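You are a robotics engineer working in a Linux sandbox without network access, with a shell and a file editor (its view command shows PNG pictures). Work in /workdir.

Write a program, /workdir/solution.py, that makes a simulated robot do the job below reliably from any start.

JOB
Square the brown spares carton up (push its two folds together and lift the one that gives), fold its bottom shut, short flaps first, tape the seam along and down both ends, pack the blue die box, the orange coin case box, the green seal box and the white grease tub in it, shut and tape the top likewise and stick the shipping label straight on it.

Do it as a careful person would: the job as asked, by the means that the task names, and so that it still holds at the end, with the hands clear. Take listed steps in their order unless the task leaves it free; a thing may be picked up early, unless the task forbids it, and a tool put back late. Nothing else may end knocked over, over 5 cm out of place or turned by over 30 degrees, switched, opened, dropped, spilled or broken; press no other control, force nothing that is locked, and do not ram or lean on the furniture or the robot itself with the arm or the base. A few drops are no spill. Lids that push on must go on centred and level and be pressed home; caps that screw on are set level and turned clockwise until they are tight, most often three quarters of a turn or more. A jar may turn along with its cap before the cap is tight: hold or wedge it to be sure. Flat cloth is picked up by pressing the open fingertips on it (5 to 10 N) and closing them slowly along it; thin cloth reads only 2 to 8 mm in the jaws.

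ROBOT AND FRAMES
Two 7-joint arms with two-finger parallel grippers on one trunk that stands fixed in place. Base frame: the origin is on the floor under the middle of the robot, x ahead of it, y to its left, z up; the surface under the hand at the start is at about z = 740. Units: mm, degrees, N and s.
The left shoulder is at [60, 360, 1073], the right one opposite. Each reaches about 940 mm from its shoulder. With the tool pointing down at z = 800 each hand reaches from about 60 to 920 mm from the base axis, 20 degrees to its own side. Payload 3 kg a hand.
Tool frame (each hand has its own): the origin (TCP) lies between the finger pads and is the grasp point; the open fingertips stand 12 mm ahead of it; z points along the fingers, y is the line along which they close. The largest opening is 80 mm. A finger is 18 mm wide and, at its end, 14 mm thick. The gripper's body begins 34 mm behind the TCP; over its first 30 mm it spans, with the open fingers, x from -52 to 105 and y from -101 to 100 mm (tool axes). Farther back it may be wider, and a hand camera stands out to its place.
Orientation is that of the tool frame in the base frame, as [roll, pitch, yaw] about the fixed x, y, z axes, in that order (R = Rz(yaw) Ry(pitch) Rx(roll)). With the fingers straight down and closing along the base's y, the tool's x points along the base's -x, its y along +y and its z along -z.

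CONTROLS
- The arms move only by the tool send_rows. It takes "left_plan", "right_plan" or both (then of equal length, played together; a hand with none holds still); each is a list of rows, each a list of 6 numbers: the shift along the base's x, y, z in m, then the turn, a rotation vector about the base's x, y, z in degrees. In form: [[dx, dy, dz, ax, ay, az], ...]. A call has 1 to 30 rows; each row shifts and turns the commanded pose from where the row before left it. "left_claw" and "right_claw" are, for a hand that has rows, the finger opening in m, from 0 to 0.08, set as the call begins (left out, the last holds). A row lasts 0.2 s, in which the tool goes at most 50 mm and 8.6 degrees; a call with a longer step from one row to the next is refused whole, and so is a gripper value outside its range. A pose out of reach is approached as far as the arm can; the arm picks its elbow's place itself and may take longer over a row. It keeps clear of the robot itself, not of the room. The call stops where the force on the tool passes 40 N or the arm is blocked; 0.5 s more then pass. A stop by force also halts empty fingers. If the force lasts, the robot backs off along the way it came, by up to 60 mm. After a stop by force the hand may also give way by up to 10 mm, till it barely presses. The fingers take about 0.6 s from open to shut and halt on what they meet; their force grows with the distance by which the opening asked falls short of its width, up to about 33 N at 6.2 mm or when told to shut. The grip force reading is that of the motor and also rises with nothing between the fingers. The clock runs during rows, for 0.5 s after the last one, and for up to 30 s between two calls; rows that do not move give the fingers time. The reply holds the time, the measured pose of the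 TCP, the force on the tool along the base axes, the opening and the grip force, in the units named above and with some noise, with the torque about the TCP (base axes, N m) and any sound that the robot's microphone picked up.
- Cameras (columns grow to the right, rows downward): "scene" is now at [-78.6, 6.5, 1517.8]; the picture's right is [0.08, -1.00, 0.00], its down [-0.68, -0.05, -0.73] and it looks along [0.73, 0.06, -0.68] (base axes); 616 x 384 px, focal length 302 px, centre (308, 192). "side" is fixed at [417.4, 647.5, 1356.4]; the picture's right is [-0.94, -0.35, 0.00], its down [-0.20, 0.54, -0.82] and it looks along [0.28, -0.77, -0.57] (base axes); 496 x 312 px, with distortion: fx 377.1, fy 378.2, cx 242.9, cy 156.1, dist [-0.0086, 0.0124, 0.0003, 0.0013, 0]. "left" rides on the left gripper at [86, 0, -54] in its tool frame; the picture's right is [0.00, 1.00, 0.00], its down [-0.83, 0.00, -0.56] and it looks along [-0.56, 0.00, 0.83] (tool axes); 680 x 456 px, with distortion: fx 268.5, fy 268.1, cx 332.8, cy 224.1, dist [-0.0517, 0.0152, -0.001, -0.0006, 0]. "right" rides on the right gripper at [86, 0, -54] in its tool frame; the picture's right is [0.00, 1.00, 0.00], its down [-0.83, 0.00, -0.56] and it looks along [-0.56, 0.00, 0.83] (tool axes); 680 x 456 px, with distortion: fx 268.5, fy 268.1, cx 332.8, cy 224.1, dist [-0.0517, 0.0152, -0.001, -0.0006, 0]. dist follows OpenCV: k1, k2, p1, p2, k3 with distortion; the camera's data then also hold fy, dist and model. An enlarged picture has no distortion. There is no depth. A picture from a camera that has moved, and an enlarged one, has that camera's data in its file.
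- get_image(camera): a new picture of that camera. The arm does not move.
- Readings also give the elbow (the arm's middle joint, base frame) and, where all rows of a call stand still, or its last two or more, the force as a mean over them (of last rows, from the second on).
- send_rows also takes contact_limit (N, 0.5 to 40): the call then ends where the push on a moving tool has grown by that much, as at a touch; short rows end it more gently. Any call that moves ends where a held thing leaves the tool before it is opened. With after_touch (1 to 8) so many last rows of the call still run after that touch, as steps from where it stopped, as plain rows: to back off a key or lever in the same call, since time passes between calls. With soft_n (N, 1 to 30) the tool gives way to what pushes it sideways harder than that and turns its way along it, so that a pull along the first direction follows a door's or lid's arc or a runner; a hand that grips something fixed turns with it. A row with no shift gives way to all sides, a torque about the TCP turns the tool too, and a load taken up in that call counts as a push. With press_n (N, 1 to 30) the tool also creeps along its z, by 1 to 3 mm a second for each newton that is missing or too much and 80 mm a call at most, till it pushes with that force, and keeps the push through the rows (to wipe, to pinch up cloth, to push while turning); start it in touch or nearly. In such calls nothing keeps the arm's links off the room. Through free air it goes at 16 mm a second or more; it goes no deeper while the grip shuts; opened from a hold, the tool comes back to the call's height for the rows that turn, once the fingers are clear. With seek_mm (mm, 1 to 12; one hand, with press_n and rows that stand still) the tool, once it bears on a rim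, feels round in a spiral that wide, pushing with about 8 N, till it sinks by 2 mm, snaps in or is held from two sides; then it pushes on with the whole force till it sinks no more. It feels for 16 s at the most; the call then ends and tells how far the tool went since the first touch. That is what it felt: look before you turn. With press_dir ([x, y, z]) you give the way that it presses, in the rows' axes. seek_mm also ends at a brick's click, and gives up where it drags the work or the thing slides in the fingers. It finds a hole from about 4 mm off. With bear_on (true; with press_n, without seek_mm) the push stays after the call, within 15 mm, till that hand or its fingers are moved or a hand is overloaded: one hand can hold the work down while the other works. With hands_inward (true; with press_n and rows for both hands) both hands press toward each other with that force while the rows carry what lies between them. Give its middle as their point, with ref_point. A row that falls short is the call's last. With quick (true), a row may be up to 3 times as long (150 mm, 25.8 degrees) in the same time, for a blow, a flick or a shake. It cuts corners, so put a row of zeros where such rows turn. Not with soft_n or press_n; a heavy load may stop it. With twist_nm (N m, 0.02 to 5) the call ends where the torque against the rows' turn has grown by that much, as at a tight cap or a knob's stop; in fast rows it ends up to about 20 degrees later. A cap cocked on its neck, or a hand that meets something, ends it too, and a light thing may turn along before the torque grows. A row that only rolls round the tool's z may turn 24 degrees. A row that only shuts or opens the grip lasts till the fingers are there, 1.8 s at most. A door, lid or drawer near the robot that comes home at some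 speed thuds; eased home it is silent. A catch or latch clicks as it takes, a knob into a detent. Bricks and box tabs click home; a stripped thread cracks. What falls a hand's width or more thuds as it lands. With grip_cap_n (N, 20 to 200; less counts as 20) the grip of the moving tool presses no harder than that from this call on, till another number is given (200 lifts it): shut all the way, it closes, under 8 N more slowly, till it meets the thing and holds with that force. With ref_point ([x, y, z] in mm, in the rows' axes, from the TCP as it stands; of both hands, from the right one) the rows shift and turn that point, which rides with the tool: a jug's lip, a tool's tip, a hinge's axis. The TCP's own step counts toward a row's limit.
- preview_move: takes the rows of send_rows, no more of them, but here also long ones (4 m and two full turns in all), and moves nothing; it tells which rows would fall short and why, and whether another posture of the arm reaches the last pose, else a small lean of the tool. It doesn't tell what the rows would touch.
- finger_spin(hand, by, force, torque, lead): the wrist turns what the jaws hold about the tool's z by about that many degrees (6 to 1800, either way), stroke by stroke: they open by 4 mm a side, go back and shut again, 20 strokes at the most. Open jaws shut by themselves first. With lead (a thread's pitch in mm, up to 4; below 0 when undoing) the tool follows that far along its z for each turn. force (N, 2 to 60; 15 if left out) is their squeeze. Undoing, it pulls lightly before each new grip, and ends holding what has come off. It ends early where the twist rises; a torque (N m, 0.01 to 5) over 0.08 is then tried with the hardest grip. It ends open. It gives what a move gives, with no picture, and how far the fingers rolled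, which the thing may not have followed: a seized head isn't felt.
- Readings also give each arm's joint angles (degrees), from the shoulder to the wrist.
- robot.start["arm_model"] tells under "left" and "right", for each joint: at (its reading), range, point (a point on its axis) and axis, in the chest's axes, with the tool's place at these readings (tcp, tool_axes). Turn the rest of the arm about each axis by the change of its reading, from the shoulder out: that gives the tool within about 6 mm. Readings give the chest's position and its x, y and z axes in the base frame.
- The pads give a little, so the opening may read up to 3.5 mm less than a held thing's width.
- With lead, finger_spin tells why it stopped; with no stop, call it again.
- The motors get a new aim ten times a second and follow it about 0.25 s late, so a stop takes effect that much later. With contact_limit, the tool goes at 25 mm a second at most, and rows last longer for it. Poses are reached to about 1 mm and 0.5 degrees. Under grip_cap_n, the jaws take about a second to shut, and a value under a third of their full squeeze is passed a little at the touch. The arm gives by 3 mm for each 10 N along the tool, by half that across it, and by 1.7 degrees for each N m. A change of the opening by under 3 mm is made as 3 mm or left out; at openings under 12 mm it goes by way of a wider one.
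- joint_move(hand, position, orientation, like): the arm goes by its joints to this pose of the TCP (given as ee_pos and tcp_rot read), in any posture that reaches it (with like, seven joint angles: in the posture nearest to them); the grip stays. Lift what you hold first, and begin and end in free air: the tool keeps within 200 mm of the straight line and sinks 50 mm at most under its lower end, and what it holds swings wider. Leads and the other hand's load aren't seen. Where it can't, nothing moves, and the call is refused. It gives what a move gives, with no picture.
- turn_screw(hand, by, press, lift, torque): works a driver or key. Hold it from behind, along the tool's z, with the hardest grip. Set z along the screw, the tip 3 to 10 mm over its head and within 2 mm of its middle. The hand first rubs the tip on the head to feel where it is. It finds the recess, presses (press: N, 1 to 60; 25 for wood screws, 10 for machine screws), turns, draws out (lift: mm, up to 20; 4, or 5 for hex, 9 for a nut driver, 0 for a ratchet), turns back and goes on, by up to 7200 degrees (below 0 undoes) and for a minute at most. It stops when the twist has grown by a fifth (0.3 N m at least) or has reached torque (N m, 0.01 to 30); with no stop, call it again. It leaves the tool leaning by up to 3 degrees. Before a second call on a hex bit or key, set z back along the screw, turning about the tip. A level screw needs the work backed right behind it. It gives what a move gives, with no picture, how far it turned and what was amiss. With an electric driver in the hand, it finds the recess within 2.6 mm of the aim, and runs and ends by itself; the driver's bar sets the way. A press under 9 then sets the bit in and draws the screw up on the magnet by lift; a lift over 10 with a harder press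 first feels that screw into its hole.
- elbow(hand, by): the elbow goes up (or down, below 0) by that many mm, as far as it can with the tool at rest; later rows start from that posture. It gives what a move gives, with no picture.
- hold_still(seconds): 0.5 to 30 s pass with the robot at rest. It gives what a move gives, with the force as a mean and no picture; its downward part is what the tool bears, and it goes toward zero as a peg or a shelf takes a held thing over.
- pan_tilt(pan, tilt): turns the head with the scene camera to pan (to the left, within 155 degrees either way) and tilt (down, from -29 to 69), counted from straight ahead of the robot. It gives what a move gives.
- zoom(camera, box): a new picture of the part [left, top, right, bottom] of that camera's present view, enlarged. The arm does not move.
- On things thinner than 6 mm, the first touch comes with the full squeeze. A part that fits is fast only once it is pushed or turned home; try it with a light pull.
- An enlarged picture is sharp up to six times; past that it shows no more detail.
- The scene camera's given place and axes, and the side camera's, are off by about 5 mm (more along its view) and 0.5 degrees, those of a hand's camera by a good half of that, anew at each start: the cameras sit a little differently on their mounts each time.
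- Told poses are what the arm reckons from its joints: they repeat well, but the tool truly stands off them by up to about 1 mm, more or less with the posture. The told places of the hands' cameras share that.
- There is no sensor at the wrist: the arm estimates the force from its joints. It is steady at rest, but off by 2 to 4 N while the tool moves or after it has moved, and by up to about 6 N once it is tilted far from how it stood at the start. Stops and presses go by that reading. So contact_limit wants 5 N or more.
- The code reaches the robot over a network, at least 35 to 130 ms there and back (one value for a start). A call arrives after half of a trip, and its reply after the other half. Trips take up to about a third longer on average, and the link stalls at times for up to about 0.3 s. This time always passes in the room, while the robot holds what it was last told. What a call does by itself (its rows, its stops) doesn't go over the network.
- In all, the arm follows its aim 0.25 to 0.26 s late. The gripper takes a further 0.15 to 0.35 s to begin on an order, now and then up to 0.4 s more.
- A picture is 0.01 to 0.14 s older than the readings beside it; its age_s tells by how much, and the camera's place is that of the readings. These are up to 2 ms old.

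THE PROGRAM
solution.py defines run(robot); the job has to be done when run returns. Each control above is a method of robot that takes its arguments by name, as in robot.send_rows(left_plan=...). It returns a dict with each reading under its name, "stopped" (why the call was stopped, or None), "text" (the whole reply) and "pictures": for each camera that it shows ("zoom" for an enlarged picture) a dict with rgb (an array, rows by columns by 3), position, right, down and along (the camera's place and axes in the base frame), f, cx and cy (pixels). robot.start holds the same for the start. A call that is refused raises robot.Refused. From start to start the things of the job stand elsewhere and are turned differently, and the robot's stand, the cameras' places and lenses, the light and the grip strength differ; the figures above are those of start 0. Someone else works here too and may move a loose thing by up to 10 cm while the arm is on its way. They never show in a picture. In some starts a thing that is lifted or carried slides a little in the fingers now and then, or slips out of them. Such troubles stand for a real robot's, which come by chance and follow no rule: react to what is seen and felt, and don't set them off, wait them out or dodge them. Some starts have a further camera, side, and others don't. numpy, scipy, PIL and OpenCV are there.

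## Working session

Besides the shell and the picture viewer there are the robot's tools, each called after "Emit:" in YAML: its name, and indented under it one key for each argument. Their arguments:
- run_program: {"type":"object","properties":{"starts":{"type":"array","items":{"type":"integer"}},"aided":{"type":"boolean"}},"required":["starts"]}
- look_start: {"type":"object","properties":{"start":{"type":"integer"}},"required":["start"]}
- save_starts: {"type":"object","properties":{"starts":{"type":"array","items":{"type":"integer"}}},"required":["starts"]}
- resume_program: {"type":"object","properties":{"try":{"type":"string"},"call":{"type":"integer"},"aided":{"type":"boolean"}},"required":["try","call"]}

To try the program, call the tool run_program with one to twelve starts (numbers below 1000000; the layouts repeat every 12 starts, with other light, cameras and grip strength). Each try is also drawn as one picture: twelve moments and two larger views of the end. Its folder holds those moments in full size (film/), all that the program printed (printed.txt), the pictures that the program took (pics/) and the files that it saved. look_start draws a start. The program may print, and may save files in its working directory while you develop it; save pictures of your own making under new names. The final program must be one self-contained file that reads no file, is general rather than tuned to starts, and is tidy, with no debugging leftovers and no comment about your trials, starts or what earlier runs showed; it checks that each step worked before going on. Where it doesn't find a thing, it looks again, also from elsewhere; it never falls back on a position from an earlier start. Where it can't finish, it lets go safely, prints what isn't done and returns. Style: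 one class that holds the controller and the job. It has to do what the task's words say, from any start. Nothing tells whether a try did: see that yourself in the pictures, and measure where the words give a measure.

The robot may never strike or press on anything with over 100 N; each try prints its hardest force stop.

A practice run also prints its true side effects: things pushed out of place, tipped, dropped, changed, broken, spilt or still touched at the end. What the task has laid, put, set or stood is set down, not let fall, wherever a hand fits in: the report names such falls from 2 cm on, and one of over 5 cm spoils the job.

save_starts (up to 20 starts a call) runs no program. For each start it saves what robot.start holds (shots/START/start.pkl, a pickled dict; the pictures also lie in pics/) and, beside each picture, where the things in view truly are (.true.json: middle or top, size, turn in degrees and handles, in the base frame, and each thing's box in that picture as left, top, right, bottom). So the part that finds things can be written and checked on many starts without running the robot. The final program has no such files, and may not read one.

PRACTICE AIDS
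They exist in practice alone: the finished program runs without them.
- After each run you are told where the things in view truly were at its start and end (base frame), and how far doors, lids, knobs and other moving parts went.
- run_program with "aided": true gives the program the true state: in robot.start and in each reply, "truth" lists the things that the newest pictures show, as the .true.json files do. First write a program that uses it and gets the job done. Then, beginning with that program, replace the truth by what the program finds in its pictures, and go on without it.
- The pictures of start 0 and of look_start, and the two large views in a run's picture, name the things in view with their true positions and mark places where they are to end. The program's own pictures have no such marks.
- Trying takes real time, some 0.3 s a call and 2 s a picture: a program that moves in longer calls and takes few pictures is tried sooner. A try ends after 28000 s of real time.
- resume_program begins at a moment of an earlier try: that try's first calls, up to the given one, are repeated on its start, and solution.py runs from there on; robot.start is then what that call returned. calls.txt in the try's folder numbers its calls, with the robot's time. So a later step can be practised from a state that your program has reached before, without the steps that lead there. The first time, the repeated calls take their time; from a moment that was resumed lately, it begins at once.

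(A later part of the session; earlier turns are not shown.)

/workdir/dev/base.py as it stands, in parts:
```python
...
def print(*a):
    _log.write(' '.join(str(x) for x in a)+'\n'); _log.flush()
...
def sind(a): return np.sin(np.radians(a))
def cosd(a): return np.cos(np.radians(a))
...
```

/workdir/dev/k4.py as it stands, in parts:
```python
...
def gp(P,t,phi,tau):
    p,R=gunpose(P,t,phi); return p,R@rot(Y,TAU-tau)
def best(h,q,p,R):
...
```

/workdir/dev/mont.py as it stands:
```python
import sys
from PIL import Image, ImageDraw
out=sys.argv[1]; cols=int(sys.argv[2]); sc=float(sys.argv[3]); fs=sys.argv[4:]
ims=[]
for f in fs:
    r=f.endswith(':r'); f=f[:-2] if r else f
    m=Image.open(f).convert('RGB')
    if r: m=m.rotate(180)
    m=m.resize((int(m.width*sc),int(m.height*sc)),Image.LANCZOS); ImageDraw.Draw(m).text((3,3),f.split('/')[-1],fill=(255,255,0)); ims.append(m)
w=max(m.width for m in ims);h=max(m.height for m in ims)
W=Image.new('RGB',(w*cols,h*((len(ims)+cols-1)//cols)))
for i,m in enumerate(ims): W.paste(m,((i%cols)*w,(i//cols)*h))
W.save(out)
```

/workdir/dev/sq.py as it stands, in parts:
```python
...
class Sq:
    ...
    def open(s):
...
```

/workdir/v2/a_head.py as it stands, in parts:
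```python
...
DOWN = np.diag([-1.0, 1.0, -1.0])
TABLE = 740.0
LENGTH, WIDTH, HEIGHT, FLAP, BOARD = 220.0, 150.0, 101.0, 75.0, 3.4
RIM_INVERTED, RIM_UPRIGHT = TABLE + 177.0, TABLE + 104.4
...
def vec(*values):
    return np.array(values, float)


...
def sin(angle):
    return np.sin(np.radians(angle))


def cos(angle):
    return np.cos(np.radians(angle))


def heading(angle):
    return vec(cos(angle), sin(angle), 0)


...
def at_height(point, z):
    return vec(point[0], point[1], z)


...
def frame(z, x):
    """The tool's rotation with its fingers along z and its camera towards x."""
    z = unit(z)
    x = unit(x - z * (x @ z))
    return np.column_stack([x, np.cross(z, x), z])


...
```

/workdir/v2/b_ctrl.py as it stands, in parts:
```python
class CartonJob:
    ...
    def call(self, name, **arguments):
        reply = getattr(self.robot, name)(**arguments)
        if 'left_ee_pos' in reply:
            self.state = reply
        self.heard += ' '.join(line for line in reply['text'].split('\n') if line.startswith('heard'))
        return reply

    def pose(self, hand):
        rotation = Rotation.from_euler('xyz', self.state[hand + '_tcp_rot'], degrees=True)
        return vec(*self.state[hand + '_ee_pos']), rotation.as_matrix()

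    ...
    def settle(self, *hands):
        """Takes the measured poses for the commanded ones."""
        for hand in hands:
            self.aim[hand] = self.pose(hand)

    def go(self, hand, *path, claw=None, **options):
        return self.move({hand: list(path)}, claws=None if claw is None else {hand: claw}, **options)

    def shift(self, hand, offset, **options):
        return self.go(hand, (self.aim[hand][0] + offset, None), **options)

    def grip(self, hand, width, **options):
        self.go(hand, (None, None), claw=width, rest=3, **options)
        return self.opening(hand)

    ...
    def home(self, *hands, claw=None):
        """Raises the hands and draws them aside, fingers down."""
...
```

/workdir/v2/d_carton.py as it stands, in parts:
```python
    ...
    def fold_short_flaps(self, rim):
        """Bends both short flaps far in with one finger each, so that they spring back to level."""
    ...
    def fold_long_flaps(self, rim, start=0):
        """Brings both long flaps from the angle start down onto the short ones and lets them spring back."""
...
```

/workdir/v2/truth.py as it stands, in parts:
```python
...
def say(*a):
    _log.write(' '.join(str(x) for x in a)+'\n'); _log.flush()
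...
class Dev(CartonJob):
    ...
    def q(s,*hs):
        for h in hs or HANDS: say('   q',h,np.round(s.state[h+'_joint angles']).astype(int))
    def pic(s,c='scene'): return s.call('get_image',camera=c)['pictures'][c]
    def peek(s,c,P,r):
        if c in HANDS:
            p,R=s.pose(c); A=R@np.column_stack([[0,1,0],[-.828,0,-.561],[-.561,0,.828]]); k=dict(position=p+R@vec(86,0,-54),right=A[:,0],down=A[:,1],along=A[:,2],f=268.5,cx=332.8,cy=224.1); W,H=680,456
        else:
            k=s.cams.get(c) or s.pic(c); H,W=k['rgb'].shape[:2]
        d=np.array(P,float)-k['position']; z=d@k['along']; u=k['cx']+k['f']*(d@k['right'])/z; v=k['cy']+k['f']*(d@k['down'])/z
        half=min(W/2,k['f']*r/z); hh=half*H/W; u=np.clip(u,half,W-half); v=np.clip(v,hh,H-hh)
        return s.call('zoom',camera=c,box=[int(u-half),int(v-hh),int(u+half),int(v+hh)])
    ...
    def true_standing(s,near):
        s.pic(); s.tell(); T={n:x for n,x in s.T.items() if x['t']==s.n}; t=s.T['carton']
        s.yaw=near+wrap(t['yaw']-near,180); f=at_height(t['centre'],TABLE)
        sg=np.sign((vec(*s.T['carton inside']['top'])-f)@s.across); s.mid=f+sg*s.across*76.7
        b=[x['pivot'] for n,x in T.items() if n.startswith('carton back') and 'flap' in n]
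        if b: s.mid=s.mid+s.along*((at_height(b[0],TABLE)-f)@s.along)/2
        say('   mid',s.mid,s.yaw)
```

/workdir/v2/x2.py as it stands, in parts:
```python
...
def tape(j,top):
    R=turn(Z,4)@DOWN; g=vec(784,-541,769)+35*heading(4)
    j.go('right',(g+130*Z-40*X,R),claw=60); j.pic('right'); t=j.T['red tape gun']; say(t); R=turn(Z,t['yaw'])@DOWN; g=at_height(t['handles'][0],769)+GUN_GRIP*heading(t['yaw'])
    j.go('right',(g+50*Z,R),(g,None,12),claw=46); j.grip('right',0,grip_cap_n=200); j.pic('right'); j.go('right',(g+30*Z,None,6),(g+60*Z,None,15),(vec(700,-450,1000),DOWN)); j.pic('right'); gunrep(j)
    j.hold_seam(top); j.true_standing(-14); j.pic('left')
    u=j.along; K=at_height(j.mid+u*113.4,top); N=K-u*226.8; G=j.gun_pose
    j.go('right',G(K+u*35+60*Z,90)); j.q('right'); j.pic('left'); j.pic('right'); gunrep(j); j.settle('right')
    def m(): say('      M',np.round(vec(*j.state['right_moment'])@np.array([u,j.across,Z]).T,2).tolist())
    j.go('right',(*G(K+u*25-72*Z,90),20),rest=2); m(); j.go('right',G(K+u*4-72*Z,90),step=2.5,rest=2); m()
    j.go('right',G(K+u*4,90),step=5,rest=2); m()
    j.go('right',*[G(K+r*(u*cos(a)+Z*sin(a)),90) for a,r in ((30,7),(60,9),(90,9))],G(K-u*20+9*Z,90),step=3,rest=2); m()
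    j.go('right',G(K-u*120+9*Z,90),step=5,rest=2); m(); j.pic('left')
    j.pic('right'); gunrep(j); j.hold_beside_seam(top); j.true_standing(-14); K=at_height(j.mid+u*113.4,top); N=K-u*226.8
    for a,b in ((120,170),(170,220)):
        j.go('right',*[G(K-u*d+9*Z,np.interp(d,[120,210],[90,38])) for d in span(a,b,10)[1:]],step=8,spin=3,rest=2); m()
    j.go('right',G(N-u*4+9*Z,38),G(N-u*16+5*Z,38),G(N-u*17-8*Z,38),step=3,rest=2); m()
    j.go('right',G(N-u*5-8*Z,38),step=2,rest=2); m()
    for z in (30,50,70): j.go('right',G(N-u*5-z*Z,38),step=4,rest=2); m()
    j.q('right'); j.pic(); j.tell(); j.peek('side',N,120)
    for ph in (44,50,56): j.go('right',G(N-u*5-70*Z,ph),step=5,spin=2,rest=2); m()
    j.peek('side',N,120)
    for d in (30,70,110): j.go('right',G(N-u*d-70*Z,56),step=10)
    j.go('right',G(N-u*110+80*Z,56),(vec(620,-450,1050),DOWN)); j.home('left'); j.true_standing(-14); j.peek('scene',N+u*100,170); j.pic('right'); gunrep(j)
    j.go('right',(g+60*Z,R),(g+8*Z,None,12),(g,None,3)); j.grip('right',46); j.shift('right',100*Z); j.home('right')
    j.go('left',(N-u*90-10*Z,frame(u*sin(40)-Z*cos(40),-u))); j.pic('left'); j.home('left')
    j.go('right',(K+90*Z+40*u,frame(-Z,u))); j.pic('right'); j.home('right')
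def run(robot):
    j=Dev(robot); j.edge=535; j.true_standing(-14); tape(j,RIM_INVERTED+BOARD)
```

```bash
cd /workdir; ./dev/pr 100 ; ls runs/041*/pics/*.png | xargs -n1 basename | tr '\n' ' '
```

```text
   carton [651.0, -175.0, 866.0] yaw -10.0 tilt 90 1 | bbf=90 fbf=90 lbf=90 lw=89
   mid [665.  -99.6 740. ] -10.0
#3 300s carry_betwee l[684  10 854] F[0 1 5] w44 r[ 646 -209  853] w43 
#4 302s carry_betwee l[682 -10 854] e[2.2 4.9 0.7] F[ 3 10  3] w44 r[ 651 -191  853] e[ 0.8 -6.1 -0.7] F[-2 -7  3] w43 
#6 312s carry_betwee l[667 -20 812] e[2.8 5.7 0.9] F[2 9 4] w44 r[ 622 -201  812] e[ 0.4 -5.9  0.4] F[-2 -7  6] w43 
#7 315s carry_betwee l[ 683   52 1032] w44 r[ 603 -274 1030] w43 
   q left [-23  42  44  93  50  66  64]
   q right [ -8   7  -1 130  81  74  46]
#8 319s home l[ 520  271 1080] w44 r[ 520 -490 1080] w43 
   carton [627.0, -186.0, 792.0] yaw 166.0 tilt 90 9 | bbf=90? fbf=90? lbf=90? lw=89? rw=89?
   mid [ 644.9 -111.4  740. ] -14.0
#10 323s spread_long_ l[657 -59 910] w60 r[ 632 -164  911] w60 
#12 333s spread_long_ l[674   9 827] e[-0.1  1.2  3.6] F[0 3 9] w60 r[ 615 -232  827] e[-0.2 -1.8  3.8] F[-2  1  8] w60 
#13 336s spread_long_ l[673   8 999] w60 r[ 615 -231 1000] w60 
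#14 339s home l[ 519  271 1082] w60 r[ 520 -491 1082] e[-0.1 -1.4  2.4] w60 
   carton [627.0, -186.0, 792.0] yaw 166.0 tilt 90 15 | bbf=90? fbf=90? lbf=90? btf=-72 ftf=-72 lw=89? rw=89?
   mid [ 644.5 -111.3  740. ] -14.0
#17 344s pack l[630 449 776] w80 
#18 345s pack l[630 449 776] w70 
   q left [-43  41  30 115   8  36  65]
#19 351s pack l[ 634 -154  915] w70 
   q left [ 16  50  31  79   0  46 111]
#21 357s pack l[ 634 -154  807] w70 
#22 360s pack l[ 634 -154  779] w70 
     above -3.3999999999999773
   carton [627.0, -186.0, 792.0] yaw 166.0 tilt 90 23 | bbf=90 fbf=90 lbf=90 rbf=90 btf=-72? ftf=-72 lw=89 rw=89
#24 361s pack l[ 634 -154  778] w80 
#25 365s pack l[ 634 -154  999] w80 
   carton [627.0, -186.0, 792.0] yaw 166.0 tilt 90 26 | bbf=90? fbf=90 lbf=90 rbf=90 btf=-72 ftf=-72 lw=89 rw=89
      blue die box u 0 v -45 z 23 -14.0 0 26
#27 368s home l[ 520  271 1080] w80 
   carton [627.0, -186.0, 792.0] yaw 166.0 tilt 90 28 | bbf=90? fbf=90? lbf=90? rbf=90? btf=-72 ftf=-72 lw=89? rw=89?
   mid [ 644.5 -111.3  740. ] -14.0
#30 371s pack l[613 238 773] w80 
#31 373s pack l[613 238 773] w50 
   q left [-15  39  24 115   1  38  59]
#32 378s pack l[ 646 -110  914] w50 
   q left [ 16  46  27  81  -2  50 112]
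#34 383s pack l[ 646 -110  804] w50 
   !! 35 ["stopped in row 12 (left hand): the force on the tool changed by as much as was asked; the commanded pose now lies on the row's line, as far along as the tool got"]
#35 386s pack l[ 646 -110  776] w50 
     above -3.599999999999909
   carton [627.0, -186.0, 792.0] yaw 166.0 tilt 90 36 | bbf=90 fbf=90 lbf=90 rbf=90 btf=-72 ftf=-72 lw=89 rw=89
#37 388s pack l[ 646 -110  776] w64 
#38 391s pack l[ 646 -110 1000] w64 
   carton [627.0, -186.0, 792.0] yaw 166.0 tilt 90 39 | bbf=90 fbf=90 lbf=90? rbf=90? btf=-72 ftf=-72 lw=89 rw=89
      orange coin case box u 1 v 22 z 21 76.0 0 39
#40 394s home l[ 520  270 1080] w64 
   carton [627.0, -186.0, 792.0] yaw 166.0 tilt 90 41 | bbf=90? fbf=90? lbf=90? rbf=90? btf=-72 ftf=-72 lw=89? rw=89?
   mid [ 644.9 -111.4  740. ] -14.0
#43 398s pack l[624 354 757] F[-2 -1  4] w80 
#44 400s pack l[624 354 757] F[-1  0  4] w44 
   q left [-14  37  12 118  14  31  60]
#45 406s pack l[ 645 -109  915] w44 
   q left [ 21  44  20  80   1  52 111]
#47 410s pack l[ 645 -109  824] w44 
#48 413s pack l[ 645 -109  796] F[2 1 5] w44 
     above -3.2999999999999545
   carton [627.0, -186.0, 792.0] yaw 166.0 tilt 90 49 | bbf=90 fbf=90 lbf=90 rbf=90 btf=-72 ftf=-72 lw=89 rw=89
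#50 415s pack l[ 645 -109  794] w58 
#51 418s pack l[ 645 -109 1000] w58 
   carton [627.0, -186.0, 792.0] yaw 166.0 tilt 90 52 | bbf=90 fbf=90 lbf=90? rbf=90 btf=-72 ftf=-72 lw=89 rw=89
      green seal box u -0 v 27 z 51 76.0 0 52
#53 421s home l[ 520  270 1080] w58 
   carton [627.0, -186.0, 792.0] yaw 166.0 tilt 90 54 | bbf=90? fbf=90? lbf=90? rbf=90? btf=-72 ftf=-72 lw=89? rw=89?
   mid [ 644.9 -111.4  740. ] -14.0
#56 425s pack l[632 536 758] w80 
#57 427s pack l[632 536 758] w45 
   q left [-22  41   2 107  17  41  43]
#58 434s pack l[ 634 -154  916] w45 
   q left [ 28  48  16  74   2  53 114]
#60 438s pack l[ 633 -154  831] w45 
#61 441s pack l[ 634 -154  802] w45 
     above -3.2999999999999545
   carton [627.0, -186.0, 792.0] yaw 166.0 tilt 90 62 | bbf=90 fbf=90 lbf=90 rbf=90 btf=-72? ftf=-72 lw=89 rw=89
#63 443s pack l[ 634 -154  802] w59 
#64 446s pack l[ 633 -154 1000] w59 
   carton [627.0, -186.0, 792.0] yaw 166.0 tilt 90 65 | bbf=90? fbf=90 lbf=90 rbf=90 btf=-72 ftf=-72 lw=89 rw=89
      white grease tub u -0 v -44 z 62 -115.0 0 65
#66 449s home l[ 519  270 1080] w59 
   carton [627.0, -186.0, 792.0] yaw 166.0 tilt 90 67 | bbf=90? fbf=90? lbf=90? rbf=90? btf=-72 ftf=-72 lw=89? rw=89?
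   mid [ 644.9 -111.4  740. ] -14.0
152_scene.png 153_zoom.png 161_scene.png 168_scene.png 169_scene.png 173_left.png 177_zoom.png 180_left.png 182_scene.png 183_scene.png 187_left.png 190_zoom.png 194_left.png 196_scene.png 197_scene.png 201_left.png 204_zoom.png 208_left.png 210_scene.png 211_scene.png 215_left.png 218_zoom.png 222_left.png 224_scene.png 
```

```bash
cd /workdir; R=runs/041_start0/pics; rm -f /tmp/m.png; python3 dev/mont.py /tmp/m.png 3 0.75 $R/153_zoom.png $R/177_zoom.png $R/190_zoom.png $R/187_left.png $R/208_left.png $R/222_left.png
```

```text
(no output)
```

View /tmp/m.png

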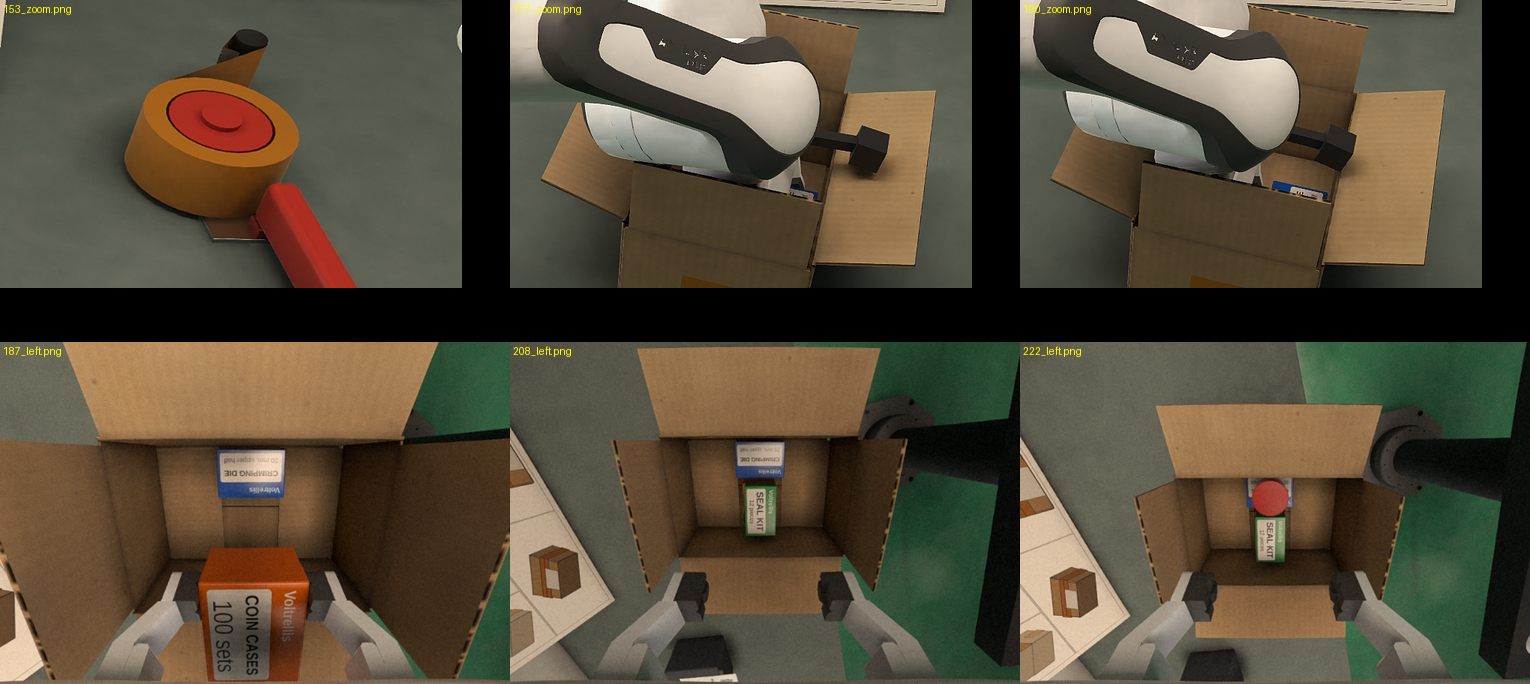

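```bash
cd /workdir/v2 && python3 - <<'E'
s=open('x2.py').read()
s=s[:s.index("def run(")]
a=s.index("    for z in (30,50,70)"); b=s.index("    j.go('right',G(N-u*110+80*Z,56)")
s=s[:a]+"""    j.go('right',G(N-u*5-66*Z,38),step=4,rest=2); m(); j.q('right')
    j.go('right',G(N-u*14-66*Z,40),step=3,rest=2); m()
    for ph,z in ((46,66),(49,66),(49,74),(49,82),(47,90)): j.go('right',G(N-u*14-z*Z,ph),step=3,spin=2,rest=2); m()
    for d in (40,80,130): j.go('right',G(N-u*d-70*Z,45),step=15)
"""+s[b:]
s=s[:s.index("    j.go('left',(N-u*90")].replace("j.pic('left')","0").replace("(g+130*Z-40*X,R)","(g+130*Z-60*X,R)").replace("j.shift('right',100*Z)","j.shift('right',50*Z); j.shift('right',90*Z-80*X)")
s+="""
def run(robot):
    j=Dev(robot); j.edge=535; j.true_standing(-14); j.peek('scene',vec(980,-190,860),190)
    j.fold_short_flaps(RIM_UPRIGHT); j.home('left','right'); j.true_standing(-14); j.fold_long_flaps(RIM_UPRIGHT,-72); j.home('left','right'); j.true_standing(-14)
    tape(j,RIM_UPRIGHT+BOARD); j.true_standing(-14); j.peek('scene',vec(839,260,815),110)
"""
open('x4.py','w').write(s)
E
./mk x4.py; tail -1 ../runs/041_start0/calls.txt
```

```text
185 448.9 s get_image
```

Emit:
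resume_program:
  try: "041_start0"
  call: 185
  aided: true

```text
start 0: the program crashed; ended at 448 s after 1 calls; force stops 0; side effects: none; picture: runs/042_start0/film.png
truly, at the start (base frame, mm): brown spares carton middle [731.0, -161.0, 742.0], turned -105.0 degrees; blue die box middle [618.0, 131.0, 760.0], turned -73.0 degrees; brown spares carton inside top [688.0, -149.0, 818.0], turned -105.0 degrees; orange coin case box middle [624.0, 32.0, 757.0], turned -41.0 degrees; green seal box middle [724.0, 100.0, 752.0], turned -23.0 degrees; white grease tub middle [645.0, 223.0, 759.0], turned 169.0 degrees; shipping label middle [839.0, 260.0, 815.0], turned -95.0 degrees; brown spares carton back bottom flap middle [607.0, -283.0, 751.0], turned to 0.0 degrees (shut 90.0, open 0.0); brown spares carton back wall middle [693.0, -306.0, 751.0], turned to 178.0 degrees (shut 90.0, open 0.0); brown spares carton right bottom flap middle [602.0, -318.0, 744.0], turned to -0.0 degrees (shut 90.0, open 0.0); brown spares carton front bottom flap middle [645.0, -138.0, 742.0], turned to 0.0 degrees (shut 90.0, open 0.0); brown spares carton left bottom flap middle [658.0, -105.0, 748.0], turned to 0.0 degrees (shut 90.0, open 0.0); brown spares carton left wall middle [740.0, -127.0, 748.0], turned to 2.0 degrees (shut 90.0, open 0.0); brown spares carton back top flap middle [779.0, -328.0, 751.0], turned to 0.0 degrees (shut 90.0, open 0.0); brown spares carton front top flap middle [817.0, -183.0, 742.0], turned to 0.0 degrees (shut 90.0, open 0.0); brown spares carton left top flap middle [822.0, -148.0, 748.0], turned to 0.0 degrees (shut 90.0, open 0.0)
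truly, at the end (base frame, mm): brown spares carton middle [627.0, -186.0, 792.0], turned 166.0 degrees; blue die box middle [635.0, -154.0, 763.0], turned -14.0 degrees; orange coin case box middle [651.0, -90.0, 761.0], turned 77.0 degrees; green seal box middle [650.0, -86.0, 791.0], turned 76.0 degrees; white grease tub middle [633.0, -154.0, 802.0], turned -116.0 degrees; shipping label middle [839.0, 260.0, 815.0], turned -95.0 degrees; brown spares carton front top flap middle [619.0, -221.0, 855.0], turned to -72.0 degrees (shut 90.0, open 0.0); brown spares carton back top flap middle [671.0, -1.0, 855.0], turned to -72.2 degrees (shut 90.0, open 0.0); brown spares carton right top flap middle [536.0, -84.0, 877.0], turned to -0.4 degrees (shut 90.0, open 0.0); brown spares carton back wall middle [663.0, -36.0, 792.0], turned to 90.6 degrees (shut 90.0, open 0.0)
truly, parts that move: brown spares carton back bottom flap turns from 90 (shut) to 0 (open) degrees: 0 at the start, 0 to 90 on the way, 90 at the end; brown spares carton back wall turns from 90 (shut) to 0 (open) degrees: 178 at the start, 90.6 to 178 on the way, 90.6 at the end; brown spares carton right bottom flap turns from 90 (shut) to 0 (open) degrees: -0 at the start, -0 to 89.7 on the way, 89.7 at the end; brown spares carton front bottom flap turns from 90 (shut) to 0 (open) degrees: 0 at the start, 0 to 90 on the way, 89.9 at the end; brown spares carton left bottom flap turns from 90 (shut) to 0 (open) degrees: 0 at the start, 0 to 89.7 on the way, 89.7 at the end; brown spares carton left wall turns from 90 (shut) to 0 (open) degrees: 2 at the start, 2 to 89.4 on the way, 89.4 at the end; brown spares carton back top flap turns from 90 (shut) to 0 (open) degrees: 0 at the start, -127.7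 to 0 on the way, -72.2 at the end; brown spares carton front top flap turns from 90 (shut) to 0 (open) degrees: 0 at the start, -127.4 to 1.2 on the way, -72 at the end
Traceback (most recent call last):
  File "solution.py", line 480, in run
    j=Dev(robot); j.edge=535; j.true_standing(-14); j.peek('scene',vec(980,-190,860),190)
                              ~~~~~~~~~~~~~~~^^^^^
  File "solution.py", line 448, in true_standing
    sg=np.sign((vec(*s.T['carton inside']['top'])-f)@s.across); s.mid=f+sg*s.across*76.7
                     ~~~^^^^^^^^^^^^^^^^^
KeyError: 'carton inside'
```

```bash
cd /workdir; ./dev/pr 100 | grep -v '^   mid\|name'| sed 's/bbf=90?* fbf=90?* lbf=90?* rbf=90?*//' ; ls runs/042*/pics/*zoom.png | xargs -n1 basename | tr '\n' ' '
```

```text
   carton [627.0, -186.0, 792.0] yaw 166.0 tilt 90 1 | btf=-72 ftf=-72ls: cannot access 'runs/042*/pics/*zoom.png': No such file or directory
basename: missing operand
Try 'basename --help' for more information.
```

```bash
cd /workdir/v2 && sed -i "s/sg=np.sign((vec(\*s.T\['carton inside'\]\['top'\])-f)@s.across); s.mid=f+sg\*s.across\*76.7/s.mid=f+s.across*76.7/" truth.py && ./mk x4.py && grep -c "sg=" truth.py
```

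```text
0
```

Emit:
resume_program:
  try: "041_start0"
  call: 185
  aided: true

```text
start 0: the program ran to its end; ended at 577 s after 58 calls; force stops 3, the hardest at 54 N; side effects: sp gun on the floor; picture: runs/043_start0/film.png
truly, at the start (base frame, mm): brown spares carton middle [731.0, -161.0, 742.0], turned -105.0 degrees; blue die box middle [618.0, 131.0, 760.0], turned -73.0 degrees; brown spares carton inside top [688.0, -149.0, 818.0], turned -105.0 degrees; orange coin case box middle [624.0, 32.0, 757.0], turned -41.0 degrees; green seal box middle [724.0, 100.0, 752.0], turned -23.0 degrees; white grease tub middle [645.0, 223.0, 759.0], turned 169.0 degrees; shipping label middle [839.0, 260.0, 815.0], turned -95.0 degrees; brown spares carton back bottom flap middle [607.0, -283.0, 751.0], turned to 0.0 degrees (shut 90.0, open 0.0); brown spares carton back wall middle [693.0, -306.0, 751.0], turned to 178.0 degrees (shut 90.0, open 0.0); brown spares carton right bottom flap middle [602.0, -318.0, 744.0], turned to -0.0 degrees (shut 90.0, open 0.0); brown spares carton front bottom flap middle [645.0, -138.0, 742.0], turned to 0.0 degrees (shut 90.0, open 0.0); brown spares carton left bottom flap middle [658.0, -105.0, 748.0], turned to 0.0 degrees (shut 90.0, open 0.0); brown spares carton left wall middle [740.0, -127.0, 748.0], turned to 2.0 degrees (shut 90.0, open 0.0); brown spares carton back top flap middle [779.0, -328.0, 751.0], turned to 0.0 degrees (shut 90.0, open 0.0); brown spares carton front top flap middle [817.0, -183.0, 742.0], turned to 0.0 degrees (shut 90.0, open 0.0); brown spares carton left top flap middle [822.0, -148.0, 748.0], turned to 0.0 degrees (shut 90.0, open 0.0)
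truly, at the end (base frame, mm): brown spares carton middle [574.0, -188.0, 792.0], turned 135.0 degrees; blue die box middle [597.0, -164.0, 763.0], turned -45.0 degrees; brown spares carton inside top [629.0, -134.0, 748.0], turned 135.0 degrees; orange coin case box middle [645.0, -115.0, 761.0], turned 45.0 degrees; green seal box middle [646.0, -112.0, 791.0], turned 45.0 degrees; white grease tub middle [597.0, -162.0, 802.0], turned -148.0 degrees; shipping label middle [839.0, 260.0, 815.0], turned -95.0 degrees; brown spares carton right top flap middle [576.0, -80.0, 845.0], turned to 80.7 degrees (shut 90.0, open 0.0); brown spares carton right wall middle [550.0, -54.0, 792.0], turned to 89.4 degrees (shut 90.0, open 0.0); brown spares carton front top flap middle [567.0, -195.0, 880.0], turned to -15.0 degrees (shut 90.0, open 0.0); brown spares carton right bottom flap middle [577.0, -81.0, 745.0], turned to 89.7 degrees (shut 90.0, open 0.0); brown spares carton back top flap middle [694.0, -67.0, 877.0], turned to -25.6 degrees (shut 90.0, open 0.0); brown spares carton front bottom flap middle [601.0, -161.0, 742.0], turned to 90.0 degrees (shut 90.0, open 0.0); brown spares carton back wall middle [683.0, -79.0, 792.0], turned to 90.6 degrees (shut 90.0, open 0.0); brown spares carton left top flap middle [680.0, -186.0, 844.0], turned to 82.2 degrees (shut 90.0, open 0.0)
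truly, parts that move: brown spares carton back bottom flap turns from 90 (shut) to 0 (open) degrees: 0 at the start, 0 to 90 on the way, 90 at the end; brown spares carton back wall turns from 90 (shut) to 0 (open) degrees: 178 at the start, 90.6 to 178 on the way, 90.6 at the end; brown spares carton right bottom flap turns from 90 (shut) to 0 (open) degrees: -0 at the start, -0 to 89.7 on the way, 89.7 at the end; brown spares carton front bottom flap turns from 90 (shut) to 0 (open) degrees: 0 at the start, 0 to 90 on the way, 90 at the end; brown spares carton left bottom flap turns from 90 (shut) to 0 (open) degrees: 0 at the start, 0 to 89.7 on the way, 89.7 at the end; brown spares carton left wall turns from 90 (shut) to 0 (open) degrees: 2 at the start, 2 to 89.4 on the way, 89.3 at the end; brown spares carton back top flap turns from 90 (shut) to 0 (open) degrees: 0 at the start, -74.7 to 10.8 on the way, -25.6 at the end; brown spares carton front top flap turns from 90 (shut) to 0 (open) degrees: 0 at the start, -72 to 16.4 on the way, -15 at the end
```

```bash
cd /workdir; ./dev/pr 100 | grep -v '^   mid\|name'| sed 's/bbf=90?* fbf=90?* lbf=90?* rbf=90?*//' ; ls runs/043*/pics/*zoom.png | xargs -n1 basename | tr '\n' ' '
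```

```text
   carton [627.0, -186.0, 792.0] yaw 166.0 tilt 90 1 | btf=-72 ftf=-72
#3 452s fold_short_f l[467 -67 886] w80 r[ 824 -144  912] w80 
#5 463s fold_short_f l[518 -79 810] e[ 3.4 -0.4  3. ] F[5 0 5] w80 r[ 776 -129  827] F[-4  2  4] w80 
#6 466s fold_short_f l[534 -83 965] e[1.9 0.  2.1] w80 r[ 760 -127  989] w80 
#7 469s home l[ 521  270 1082] e[ 1.4 -0.4  2.1] w80 r[ 521 -491 1079] w80 
   carton [627.0, -186.0, 792.0] yaw 167.0 tilt 90 8 |  btf=-72 ftf=-72 ltf=82? rtf=78 lw=89? rw=89?
#9 475s fold_long_fl l[677  28 832] w60 r[ 612 -250  833] w60 
   !! 10 ['stopped in row 28 (right hand): the force on the tool passed its limit at 45 N (the readings are from after the stop); the commanded pose is now the measured one']
#10 481s fold_long_fl l[668 -34 905] F[-1  6  5] w60 r[ 632 -188  906] F[-2 -4  2] w60 
   !! 11 ['stopped in row 4 (right hand): the force on the tool passed its limit at 54 N (the readings are from after the stop); the commanded pose is now the measured one']
#11 483s fold_long_fl l[670 -34 903] F[1 6 5] w60 r[ 634 -189  904] w60 
#12 487s home l[ 519  269 1079] w60 r[ 520 -489 1079] w60 
   carton [631.0, -189.0, 792.0] yaw 167.0 tilt 90 13 |  btf=-10 ftf=-5 ltf=82? rtf=78 lw=89? rw=89?
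#14 489s tape r[ 759 -537  900] w60 
#16 491s tape r[ 841 -534  769] F[-1  4  0] w46 
#17 493s tape r[ 842 -534  769] F[-1  4  1] w22 
#19 497s tape r[ 700 -449 1000] F[-1  0 -6] w22 
   gun [56.7  0.5 -2.2] [-36.3  17.7   2.2] droop 2.7 [-1.2  0.   0.5] 20
   !! 21 ['stopped in row 25 (left hand): the force on the tool passed its limit at 45 N (the readings are from after the stop); the commanded pose is now the measured one']
#21 502s hold_seam l[556 -98 886] F[1 1 5] w42 
   carton [631.0, -188.0, 792.0] yaw 167.0 tilt 90 22 |  btf=-10 ftf=-8 ltf=82 rtf=78 lw=89? rw=89
#23 506s tape r[ 824 -154 1087] w22 
   q right [-7 42 14 78 88 71 60]
   gun [56.2  0.6 -2.4] [-36.6  17.8   1.9] droop 2.7 [-1.7  0.   0.3] 24
#25 508s tape r[ 815 -151  954] w22 
      M [-0.37, 0.18, 0.32]
#26 511s tape r[ 796 -147  954] e[ 2.5 -0.   0. ] F[ 7  0 -1] w22 rip
      M [-0.05, -0.77, 0.52]
#27 515s tape r[ 794 -146 1027] w22 rip
      M [-0.1, -0.11, 0.09]
#28 519s tape r[ 770 -141 1035] w22 
      M [-0.36, 0.08, 0.21]
#29 524s tape r[ 673 -119 1036] w22 snap
      M [-0.31, 0.16, 0.15]
   gun [56.2  0.  -2.8] [-36.6  16.9   1.8] droop 2.8 [-1.7  0.   0.1] 30
#31 530s hold_beside_ l[636 -42 863] e[3.  1.5 6.1] F[-1  3 15] w60 
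   carton [592.0, -199.0, 793.0] yaw 141.0 tilt 90 32 |  btf=-67 ftf=-8 ltf=82 rtf=78 lw=89? rw=89
#33 536s tape r[ 539  -90 1030] w22 
      M [-0.21, 0.25, 0.21]
#34 541s tape r[441 -40 993] w22 
      M [-0.04, 0.39, 0.04]
#35 545s tape r[420 -33 978] e[0.6 0.4 2.5] F[2 2 9] w23 
      M [-0.8, -1.02, 0.34]
#36 547s tape r[431 -37 976] F[2 1 4] w23 
      M [-0.64, -0.54, -0.08]
#37 551s tape r[432 -37 920] F[ 4 -1 10] w27 
      M [-0.74, -1.28, 0.01]
   q right [ 138  -32 -113  157  156   68  -77]
#38 553s tape r[428 -40 924] e[ 2.8 -2.1  1.9] F[9 0 4] w27 
      M [-0.44, -1.17, 0.22]
#39 555s tape r[438 -48 934] F[4 2 5] w27 
      M [-0.4, -0.7, -0.08]
#40 557s tape r[444 -54 939] w27 
      M [-0.04, -0.38, -0.01]
#41 558s tape r[445 -54 933] e[ 1.7 -1.7  2.5] F[ 4 -1  9] w27 
      M [-0.64, -1.17, -0.09]
#42 560s tape r[446 -53 926] e[ 2.  -1.1  3.3] F[ 4 -1 13] w28 
      M [-0.64, -1.32, 0.0]
#43 562s tape r[442 -50 915] e[ 2.  -1.2  3.8] F[ 5  0 16] w30 
      M [-0.71, -1.63, 0.08]
#44 563s tape r[413 -41 929] e[ 3.  -1.7  1.1] F[10 -1  0] w29 
#45 564s tape r[375 -31 929] e[ 4.  -0.9  1.7] F[13  1  5] w32 
#46 566s tape r[322 -20 926] F[ 1  3 -4] w25 
   !! 47 ['right hand out of reach, approached as far as the arm can: row 2 (row 2: joint 5 at its end (1 is at the shoulder); short by 20.0 mm and 1.0 degrees)']
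#47 567s tape r[338 -29 991] w24 
#48 571s home l[ 520  270 1079] w60 
   carton [574.0, -188.0, 792.0] yaw 135.0 tilt 90 49 |  btf=-26 ftf=-15 ltf=82 rtf=81 lw=89? rw=89
   gun [ 41.6   4.2 -15.2] [-49.5  12.4   9.8] droop 15.3 [-14.3   0.    0.1] 51
   !! 52 ['right hand out of reach, approached as far as the arm can: row 1 (row 1: joint 5 at its end (1 is at the shoulder); short by 40.0 mm and 7.0 degrees)']
#52 572s tape r[341 -31 990] w24 
#53 574s tape r[341 -31 990] w46 thud
   !! 54 ['right hand out of reach, approached as far as the arm can: row 1 (row 1: joint 5 at its end (1 is at the shoulder); short by 18.0 mm and 1.0 degrees)']
#54 575s tape r[339 -31 997] w46 
   !! 55 ['right hand out of reach, approached as far as the arm can: row 1 (row 1: joint 5 at its end (1 is at the shoulder); short by 34.0 mm and 0.0 degrees)']
#55 576s tape r[ 335  -30 1001] w46 
   !! 56 ['right hand out of reach, approached as far as the arm can: row 1 (row 1: joint 5 at its end (1 is at the shoulder); short by 36.0 mm and 0.0 degrees)']
#56 576s home r[ 334  -29 1004] w46 
   carton [574.0, -188.0, 792.0] yaw 135.0 tilt 90 57 |  btf=-26 ftf=-15 ltf=82 rtf=81 lw=89? rw=89
230_zoom.png 280_zoom.png 288_zoom.png 
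```

```bash
cd /workdir; grep -E "carton|hold" runs/025_start0/log.txt | sed 's/.*| //' | tr '\n' ';'; echo; cd dev; cat > k5.py <<'E'
exec(open('k4.py').read().split("if __name__")[0])
ROLLER=V(-177,-33,0); a=A['right']; print(a.lim.tolist())
def path(c,t,top,ph):
    E=c-t*125; N=c+t*125
    return [gp(P,t,f,0) for P,f in [(E-t*15+Z*(top-70),90),(E+Z*(top+12),90),(c+Z*(top+12),90),(N+Z*(top+12),ph),(N+Z*(top-66),ph),(N+t*120+Z*(top-66),ph)]]
q0,e=a.ik(V(700,-400,1000),DOWN,a.q0)
for ph in (38,46):
 for ang in (155,166,176):
  for cy in (-110,-50):
    t=V(cosd(ang),sind(ang),0); out=[]
    for cx,top in ((643,920),(700,920),(643,848),(700,848)):
        q=q0; p0,R0=a.fk(q)[:2]; ms=[]; qs=[]
        for p,R in path(V(cx,cy,0),t,top,ph):
            r=rv(R@R0.T)
            for s in np.linspace(0,1,5)[1:]: q,m=best('right',q,p0+(p-p0)*s,Rot.from_rotvec(r*s,degrees=True).as_matrix()@R0)
            ms.append(round(m)); qs.append(q.round().astype(int)); p0,R0=p,R
        out.append((min(ms[:3]),ms[3],ms[4],ms[5]))
        if (cx,top)==(643,848): qq=qs[4]
    print(ph,ang,cy,out,qq)
E
python3 k5.py
```

```text
lbf=130 rbf=132 lw=89 rw=89;lbf=68 rbf=70 lw=89 rw=89;hold 10;lbf=68 rbf=70 lw=89 rw=89;lbf=133 rbf=135 lw=89 rw=89;hold 5;lbf=133 rbf=135 lw=89 rw=89;lbf=80 rbf=81 lw=89 rw=89;lbf=134 rbf=136 lw=89 rw=89;hold 25;lbf=134 rbf=136 lw=89 rw=89;lbf=81 rbf=82 lw=89 rw=89;hold 10;lbf=81 rbf=82 lw=89 rw=89;lbf=144 rbf=145 lw=88 rw=88;lbf=154 rbf=154 lw=88 rw=88;lbf=88 rbf=89 lw=88 rw=88;hold 20;lbf=88 rbf=89 lw=88 rw=88;lbf=88 rbf=89 lw=88 rw=88;Traceback (most recent call last):
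  File "/workdir/dev/k5.py", line 1, in <module>
    exec(open('k4.py').read().split("if __name__")[0])
    ~~~~^^^^^^^^^^^^^^^^^^^^^^^^^^^^^^^^^^^^^^^^^^^^^^
  File "<string>", line 1
    exec(open('k3.py').read().split("
                                    ^
SyntaxError: unterminated string literal (detected at line 1)
```

View /workdir/runs/043_start0/pics/230_zoom.png

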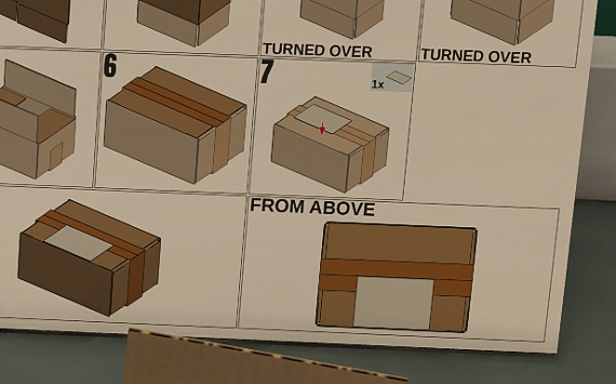

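```bash
cd /workdir/dev; sed -i "1s/.*/exec(open('k4.py').read().split('\\\\nif __name__')[0])/" k5.py; head -1 k5.py; python3 k5.py
```

```text
exec(open('k4.py').read().split('\nif __name__')[0])
[[-164.0, 164.0], [-99.0, 99.0], [-164.0, 164.0], [6.0, 174.0], [-164.0, 164.0], [-33.0, 179.0], [-209.0, 119.0]]
38 155 -110 [(52, 21, 24, 6), (51, 25, 30, 12), (52, 23, 28, 19), (43, 30, 33, 21)] [-54  71  72 146 133  35 -93]
38 155 -50 [(48, 12, 16, 1), (49, 19, 22, 5), (47, 15, 23, 13), (41, 22, 28, 15)] [-40  65  70 141 141  43 -92]
38 166 -110 [(54, 21, 23, 13), (38, 23, 29, 19), (46, 23, 24, 14), (33, 27, 31, 20)] [-64  73  76 150 107  23 -71]
38 166 -50 [(52, 26, 28, 16), (35, 28, 31, 23), (44, 28, 30, 20), (32, 30, 34, 26)] [-51  67  74 144 120  31 -77]
38 176 -110 [(46, 15, 16, 4), (16, 24, 25, 8), (38, 16, 20, 5), (3, 25, 29, 12)] [-61  40  69 154  90  53 -44]
38 176 -50 [(43, 21, 22, 14), (8, 29, 30, 19), (36, 22, 25, 15), (-5, 30, 33, 20)] [-60  70  76 149  90  25 -53]
46 155 -110 [(52, 24, 25, 7), (51, 29, 30, 13), (52, 25, 29, 18), (43, 30, 33, 21)] [-56  70  75 145 133  32 -82]
46 155 -50 [(48, 16, 18, 0), (49, 21, 24, 6), (47, 17, 24, 12), (41, 24, 29, 15)] [-41  58  72 141 140  44 -76]
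46 166 -110 [(54, 24, 24, 15), (38, 26, 31, 21), (46, 24, 25, 16), (33, 29, 32, 21)] [-65  72  79 149 105  22 -58]
46 166 -50 [(52, 28, 30, 17), (35, 30, 31, 25), (44, 21, 30, 21), (32, 31, 34, 27)] [-53  69  77 143 118  27 -66]
46 176 -110 [(46, 18, 19, 2), (16, 27, 28, 10), (38, 19, 22, 6), (3, 28, 31, 13)] [-61  36  70 152  90  56 -32]
46 176 -50 [(43, 21, 24, 16), (8, 30, 32, 20), (36, 21, 27, 16), (-5, 32, 31, 21)] [-59  64  78 147  90  28 -39]
```

```bash
cd /workdir/v2 && cat > x5.py <<'E'
def run(robot):
    j=Dev(robot); j.loud=False; j.home('left','right'); q0=j.state['right_joint angles']; say(q0,j.state['left_joint angles'])
    for cx,top,dz in ((630,848,0),(630,848,-120),(630,848,-220),(630,920,-120),(705,848,-120)):
        j.mid=vec(cx,-110,TABLE); j.yaw=-14; u=j.along; K=at_height(j.mid+u*113.4,top); N=K-u*226.8; G=j.gun_pose; o=[]
        def q(): o.append(' '.join('%d'%a for a in j.state['right_joint angles'])+' z%d'%j.state['right_elbow'][2])
        j.go('right',(vec(700,-450,1000),DOWN),G(K+u*35+60*Z,90),G(K+u*12-72*Z,90)); q(); j.go('right',G(K+12*Z,90),G(K-u*120+12*Z,90),step=25); q()
        if dz: j.call('elbow',hand='right',by=dz); q()
        j.go('right',G(N+12*Z,42),G(N-u*12-66*Z,42),step=15,spin=4); q(); j.go('right',G(N-u*90+50*Z,42),step=25); q()
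        j.go('right',(vec(620,-450,1050),DOWN)); q(); say(cx,top,dz,' | '.join(o))
        j.call('joint_move',hand='right',position=[520,-490,1080],orientation=[180,0,180],like=q0); j.settle('right')
E
./mk x5.py
```

```text
(no output)
```

Emit:
run_program:
  starts: [0]
  aided: true

```text
start 0: the program ran to its end; ended at 119 s after 35 calls; force stops 0; side effects: none; picture: runs/044_start0/film.png
truly, at the start (base frame, mm): brown spares carton middle [731.0, -161.0, 742.0], turned -105.0 degrees; blue die box middle [618.0, 131.0, 760.0], turned -73.0 degrees; brown spares carton inside top [688.0, -149.0, 818.0], turned -105.0 degrees; orange coin case box middle [624.0, 32.0, 757.0], turned -41.0 degrees; green seal box middle [724.0, 100.0, 752.0], turned -23.0 degrees; white grease tub middle [645.0, 223.0, 759.0], turned 169.0 degrees; shipping label middle [839.0, 260.0, 815.0], turned -95.0 degrees; brown spares carton back bottom flap middle [607.0, -283.0, 751.0], turned to 0.0 degrees (shut 90.0, open 0.0); brown spares carton back wall middle [693.0, -306.0, 751.0], turned to 178.0 degrees (shut 90.0, open 0.0); brown spares carton right bottom flap middle [602.0, -318.0, 744.0], turned to -0.0 degrees (shut 90.0, open 0.0); brown spares carton front bottom flap middle [645.0, -138.0, 742.0], turned to 0.0 degrees (shut 90.0, open 0.0); brown spares carton left bottom flap middle [658.0, -105.0, 748.0], turned to 0.0 degrees (shut 90.0, open 0.0); brown spares carton left wall middle [740.0, -127.0, 748.0], turned to 2.0 degrees (shut 90.0, open 0.0); brown spares carton back top flap middle [779.0, -328.0, 751.0], turned to 0.0 degrees (shut 90.0, open 0.0); brown spares carton front top flap middle [817.0, -183.0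, 742.0], turned to 0.0 degrees (shut 90.0, open 0.0); brown spares carton left top flap middle [822.0, -148.0, 748.0], turned to 0.0 degrees (shut 90.0, open 0.0)
truly, at the end (base frame, mm): brown spares carton middle [731.0, -161.0, 742.0], turned -105.0 degrees; blue die box middle [618.0, 131.0, 760.0], turned -73.0 degrees; brown spares carton inside top [688.0, -149.0, 818.0], turned -105.0 degrees; orange coin case box middle [624.0, 32.0, 757.0], turned -41.0 degrees; green seal box middle [724.0, 100.0, 752.0], turned -23.0 degrees; white grease tub middle [645.0, 223.0, 759.0], turned 169.0 degrees; shipping label middle [839.0, 260.0, 815.0], turned -95.0 degrees; brown spares carton right bottom flap middle [602.0, -318.0, 744.0], turned to -0.0 degrees (shut 90.0, open 0.0); brown spares carton back bottom flap middle [607.0, -283.0, 751.0], turned to 0.0 degrees (shut 90.0, open 0.0); brown spares carton right wall middle [684.0, -340.0, 744.0], turned to 2.0 degrees (shut 90.0, open 0.0); brown spares carton back wall middle [693.0, -306.0, 751.0], turned to 178.0 degrees (shut 90.0, open 0.0); brown spares carton right top flap middle [766.0, -361.0, 744.0], turned to -0.0 degrees (shut 90.0, open 0.0); brown spares carton back top flap middle [779.0, -328.0, 751.0], turned to 0.0 degrees (shut 90.0, open 0.0)
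truly, parts that move: brown spares carton back bottom flap turns from 90 (shut) to 0 (open) degrees: 0 at the start, 0 to 0 on the way, 0 at the end; brown spares carton back wall turns from 90 (shut) to 0 (open) degrees: 178 at the start, 178 to 178 on the way, 178 at the end; brown spares carton right bottom flap turns from 90 (shut) to 0 (open) degrees: -0 at the start, -0 to -0 on the way, -0 at the end; brown spares carton front bottom flap turns from 90 (shut) to 0 (open) degrees: 0 at the start, 0 to 0 on the way, 0 at the end; brown spares carton left bottom flap turns from 90 (shut) to 0 (open) degrees: 0 at the start, 0 to 0 on the way, 0 at the end; brown spares carton left wall turns from 90 (shut) to 0 (open) degrees: 2 at the start, 2 to 2 on the way, 2 at the end; brown spares carton back top flap turns from 90 (shut) to 0 (open) degrees: 0 at the start, 0 to 0 on the way, 0 at the end; brown spares carton front top flap turns from 90 (shut) to 0 (open) degrees: 0 at the start, 0 to 0 on the way, 0 at the end
```

```bash
cd /workdir; cat runs/044*/log.txt | cut -c1-260
```

```text
[-6.2, -12.5, -9.2, 131.1, -2.1, 61.2, -14.2] [13.2, -13.9, -2.0, 132.7, -0.5, 61.2, 11.5]
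630 848 0 -11 48 18 88 91 70 42 z1225 | -13 20 21 119 101 70 37 z1342 | -7 11 27 157 122 78 -40 z1368 | 4 -29 34 172 139 74 -14 z1381 | -29 5 21 115 -2 59 -8 z1381
630 848 -120 -10 48 17 88 92 70 42 z1225 | -14 20 22 119 101 70 37 z1341 | -58 58 79 120 68 31 40 z1224 | -65 70 77 151 107 24 -65 z1161 | -75 63 103 162 136 22 -71 z1229 | -125 -11 113 115 12 60 -18 z1376
   !! 19 ["right hand out of reach, approached as far as the arm can: row 4 (row 4: the arm would meet the robot's body; short by 23.0 mm and 0.0 degrees)"]
#19 64s run r[364 -44 983] w80 
630 848 -220 -11 48 18 88 91 70 42 z1225 | -14 20 22 119 101 71 37 z1341 | -62 79 87 124 37 16 59 z1127 | -68 98 54 159 -45 -19 52 z976 | -62 89 63 168 -36 -31 53 z1041 | -85 48 93 112 -49 78 23 z1286
   !! 26 ['right hand out of reach, approached as far as the arm can: row 4 (row 4: joint 4, 6 at its end (1 is at the shoulder); short by 7.0 mm and 0.0 degrees)']
#26 88s run r[ 357  -42 1068] w80 
630 920 -120 -11 40 17 90 92 69 47 z1263 | -13 12 22 119 101 70 44 z1363 | -62 57 88 121 63 27 50 z1241 | -70 98 75 167 -1 -21 26 z1005 | -64 85 86 173 -9 -32 50 z1091 | -85 44 91 112 -45 75 21 z1300
705 848 -120 -11 63 24 63 80 66 53 z1145 | -19 33 29 103 94 64 42 z1297 | -50 68 78 106 49 29 54 z1171 | -55 90 56 134 -94 -24 112 z1023 | -59 76 73 162 -43 -32 77 z1125 | -83 58 97 111 -58 85 28 z1245
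```

```bash
cd /workdir/v2 && cat > x6.py <<'E'
def run(robot):
    j=Dev(robot); j.home('left','right'); j.pic(); t=j.T['shipping label']; a=heading(t['yaw']+90); end=vec(*t['centre'])-57*a; side=np.cross(Z,a)
    def R(d): return frame(a*cos(d)-Z*sin(d),side)
    def P(tip,d): return tip-12*R(d)[:,2],R(d)
    def lab():
        j.peek('right',j.pose('left')[0]+a*45,110); t=j.T['shipping label']; d=vec(*t['centre'])-j.pose('left')[0]; say('    label ahead %.0f side %.0f up %.0f'%(d@a,d@side,d[2]),t['size'],t['yaw'],t['tilt'],t['foot_top_z'],t['t']==j.n)
    look=frame(side*cos(62)-Z*sin(62),-side); j.go('right',(at_height(end-side*190-a*40,905),look))
    j.go('left',P(end-a*50+Z*120,35),claw=30); j.pic('left'); j.go('left',P(end-a*20,35),step=20); j.q('left'); lab()
    j.go('left',P(end+a*18,35),step=6); lab(); j.grip('left',0); lab(); j.pic('left')
    for d,z in ((-10,4),(-50,8),(-100,15),(-130,60)): j.go('left',P(end+a*d+Z*z,35),step=6,rest=2); lab()
    j.pic('left')
    for d in (15,55): j.go('left',P(end-a*130+Z*90,d),step=10,rest=4); lab()
E
./mk x6.py
```

```text
(no output)
```

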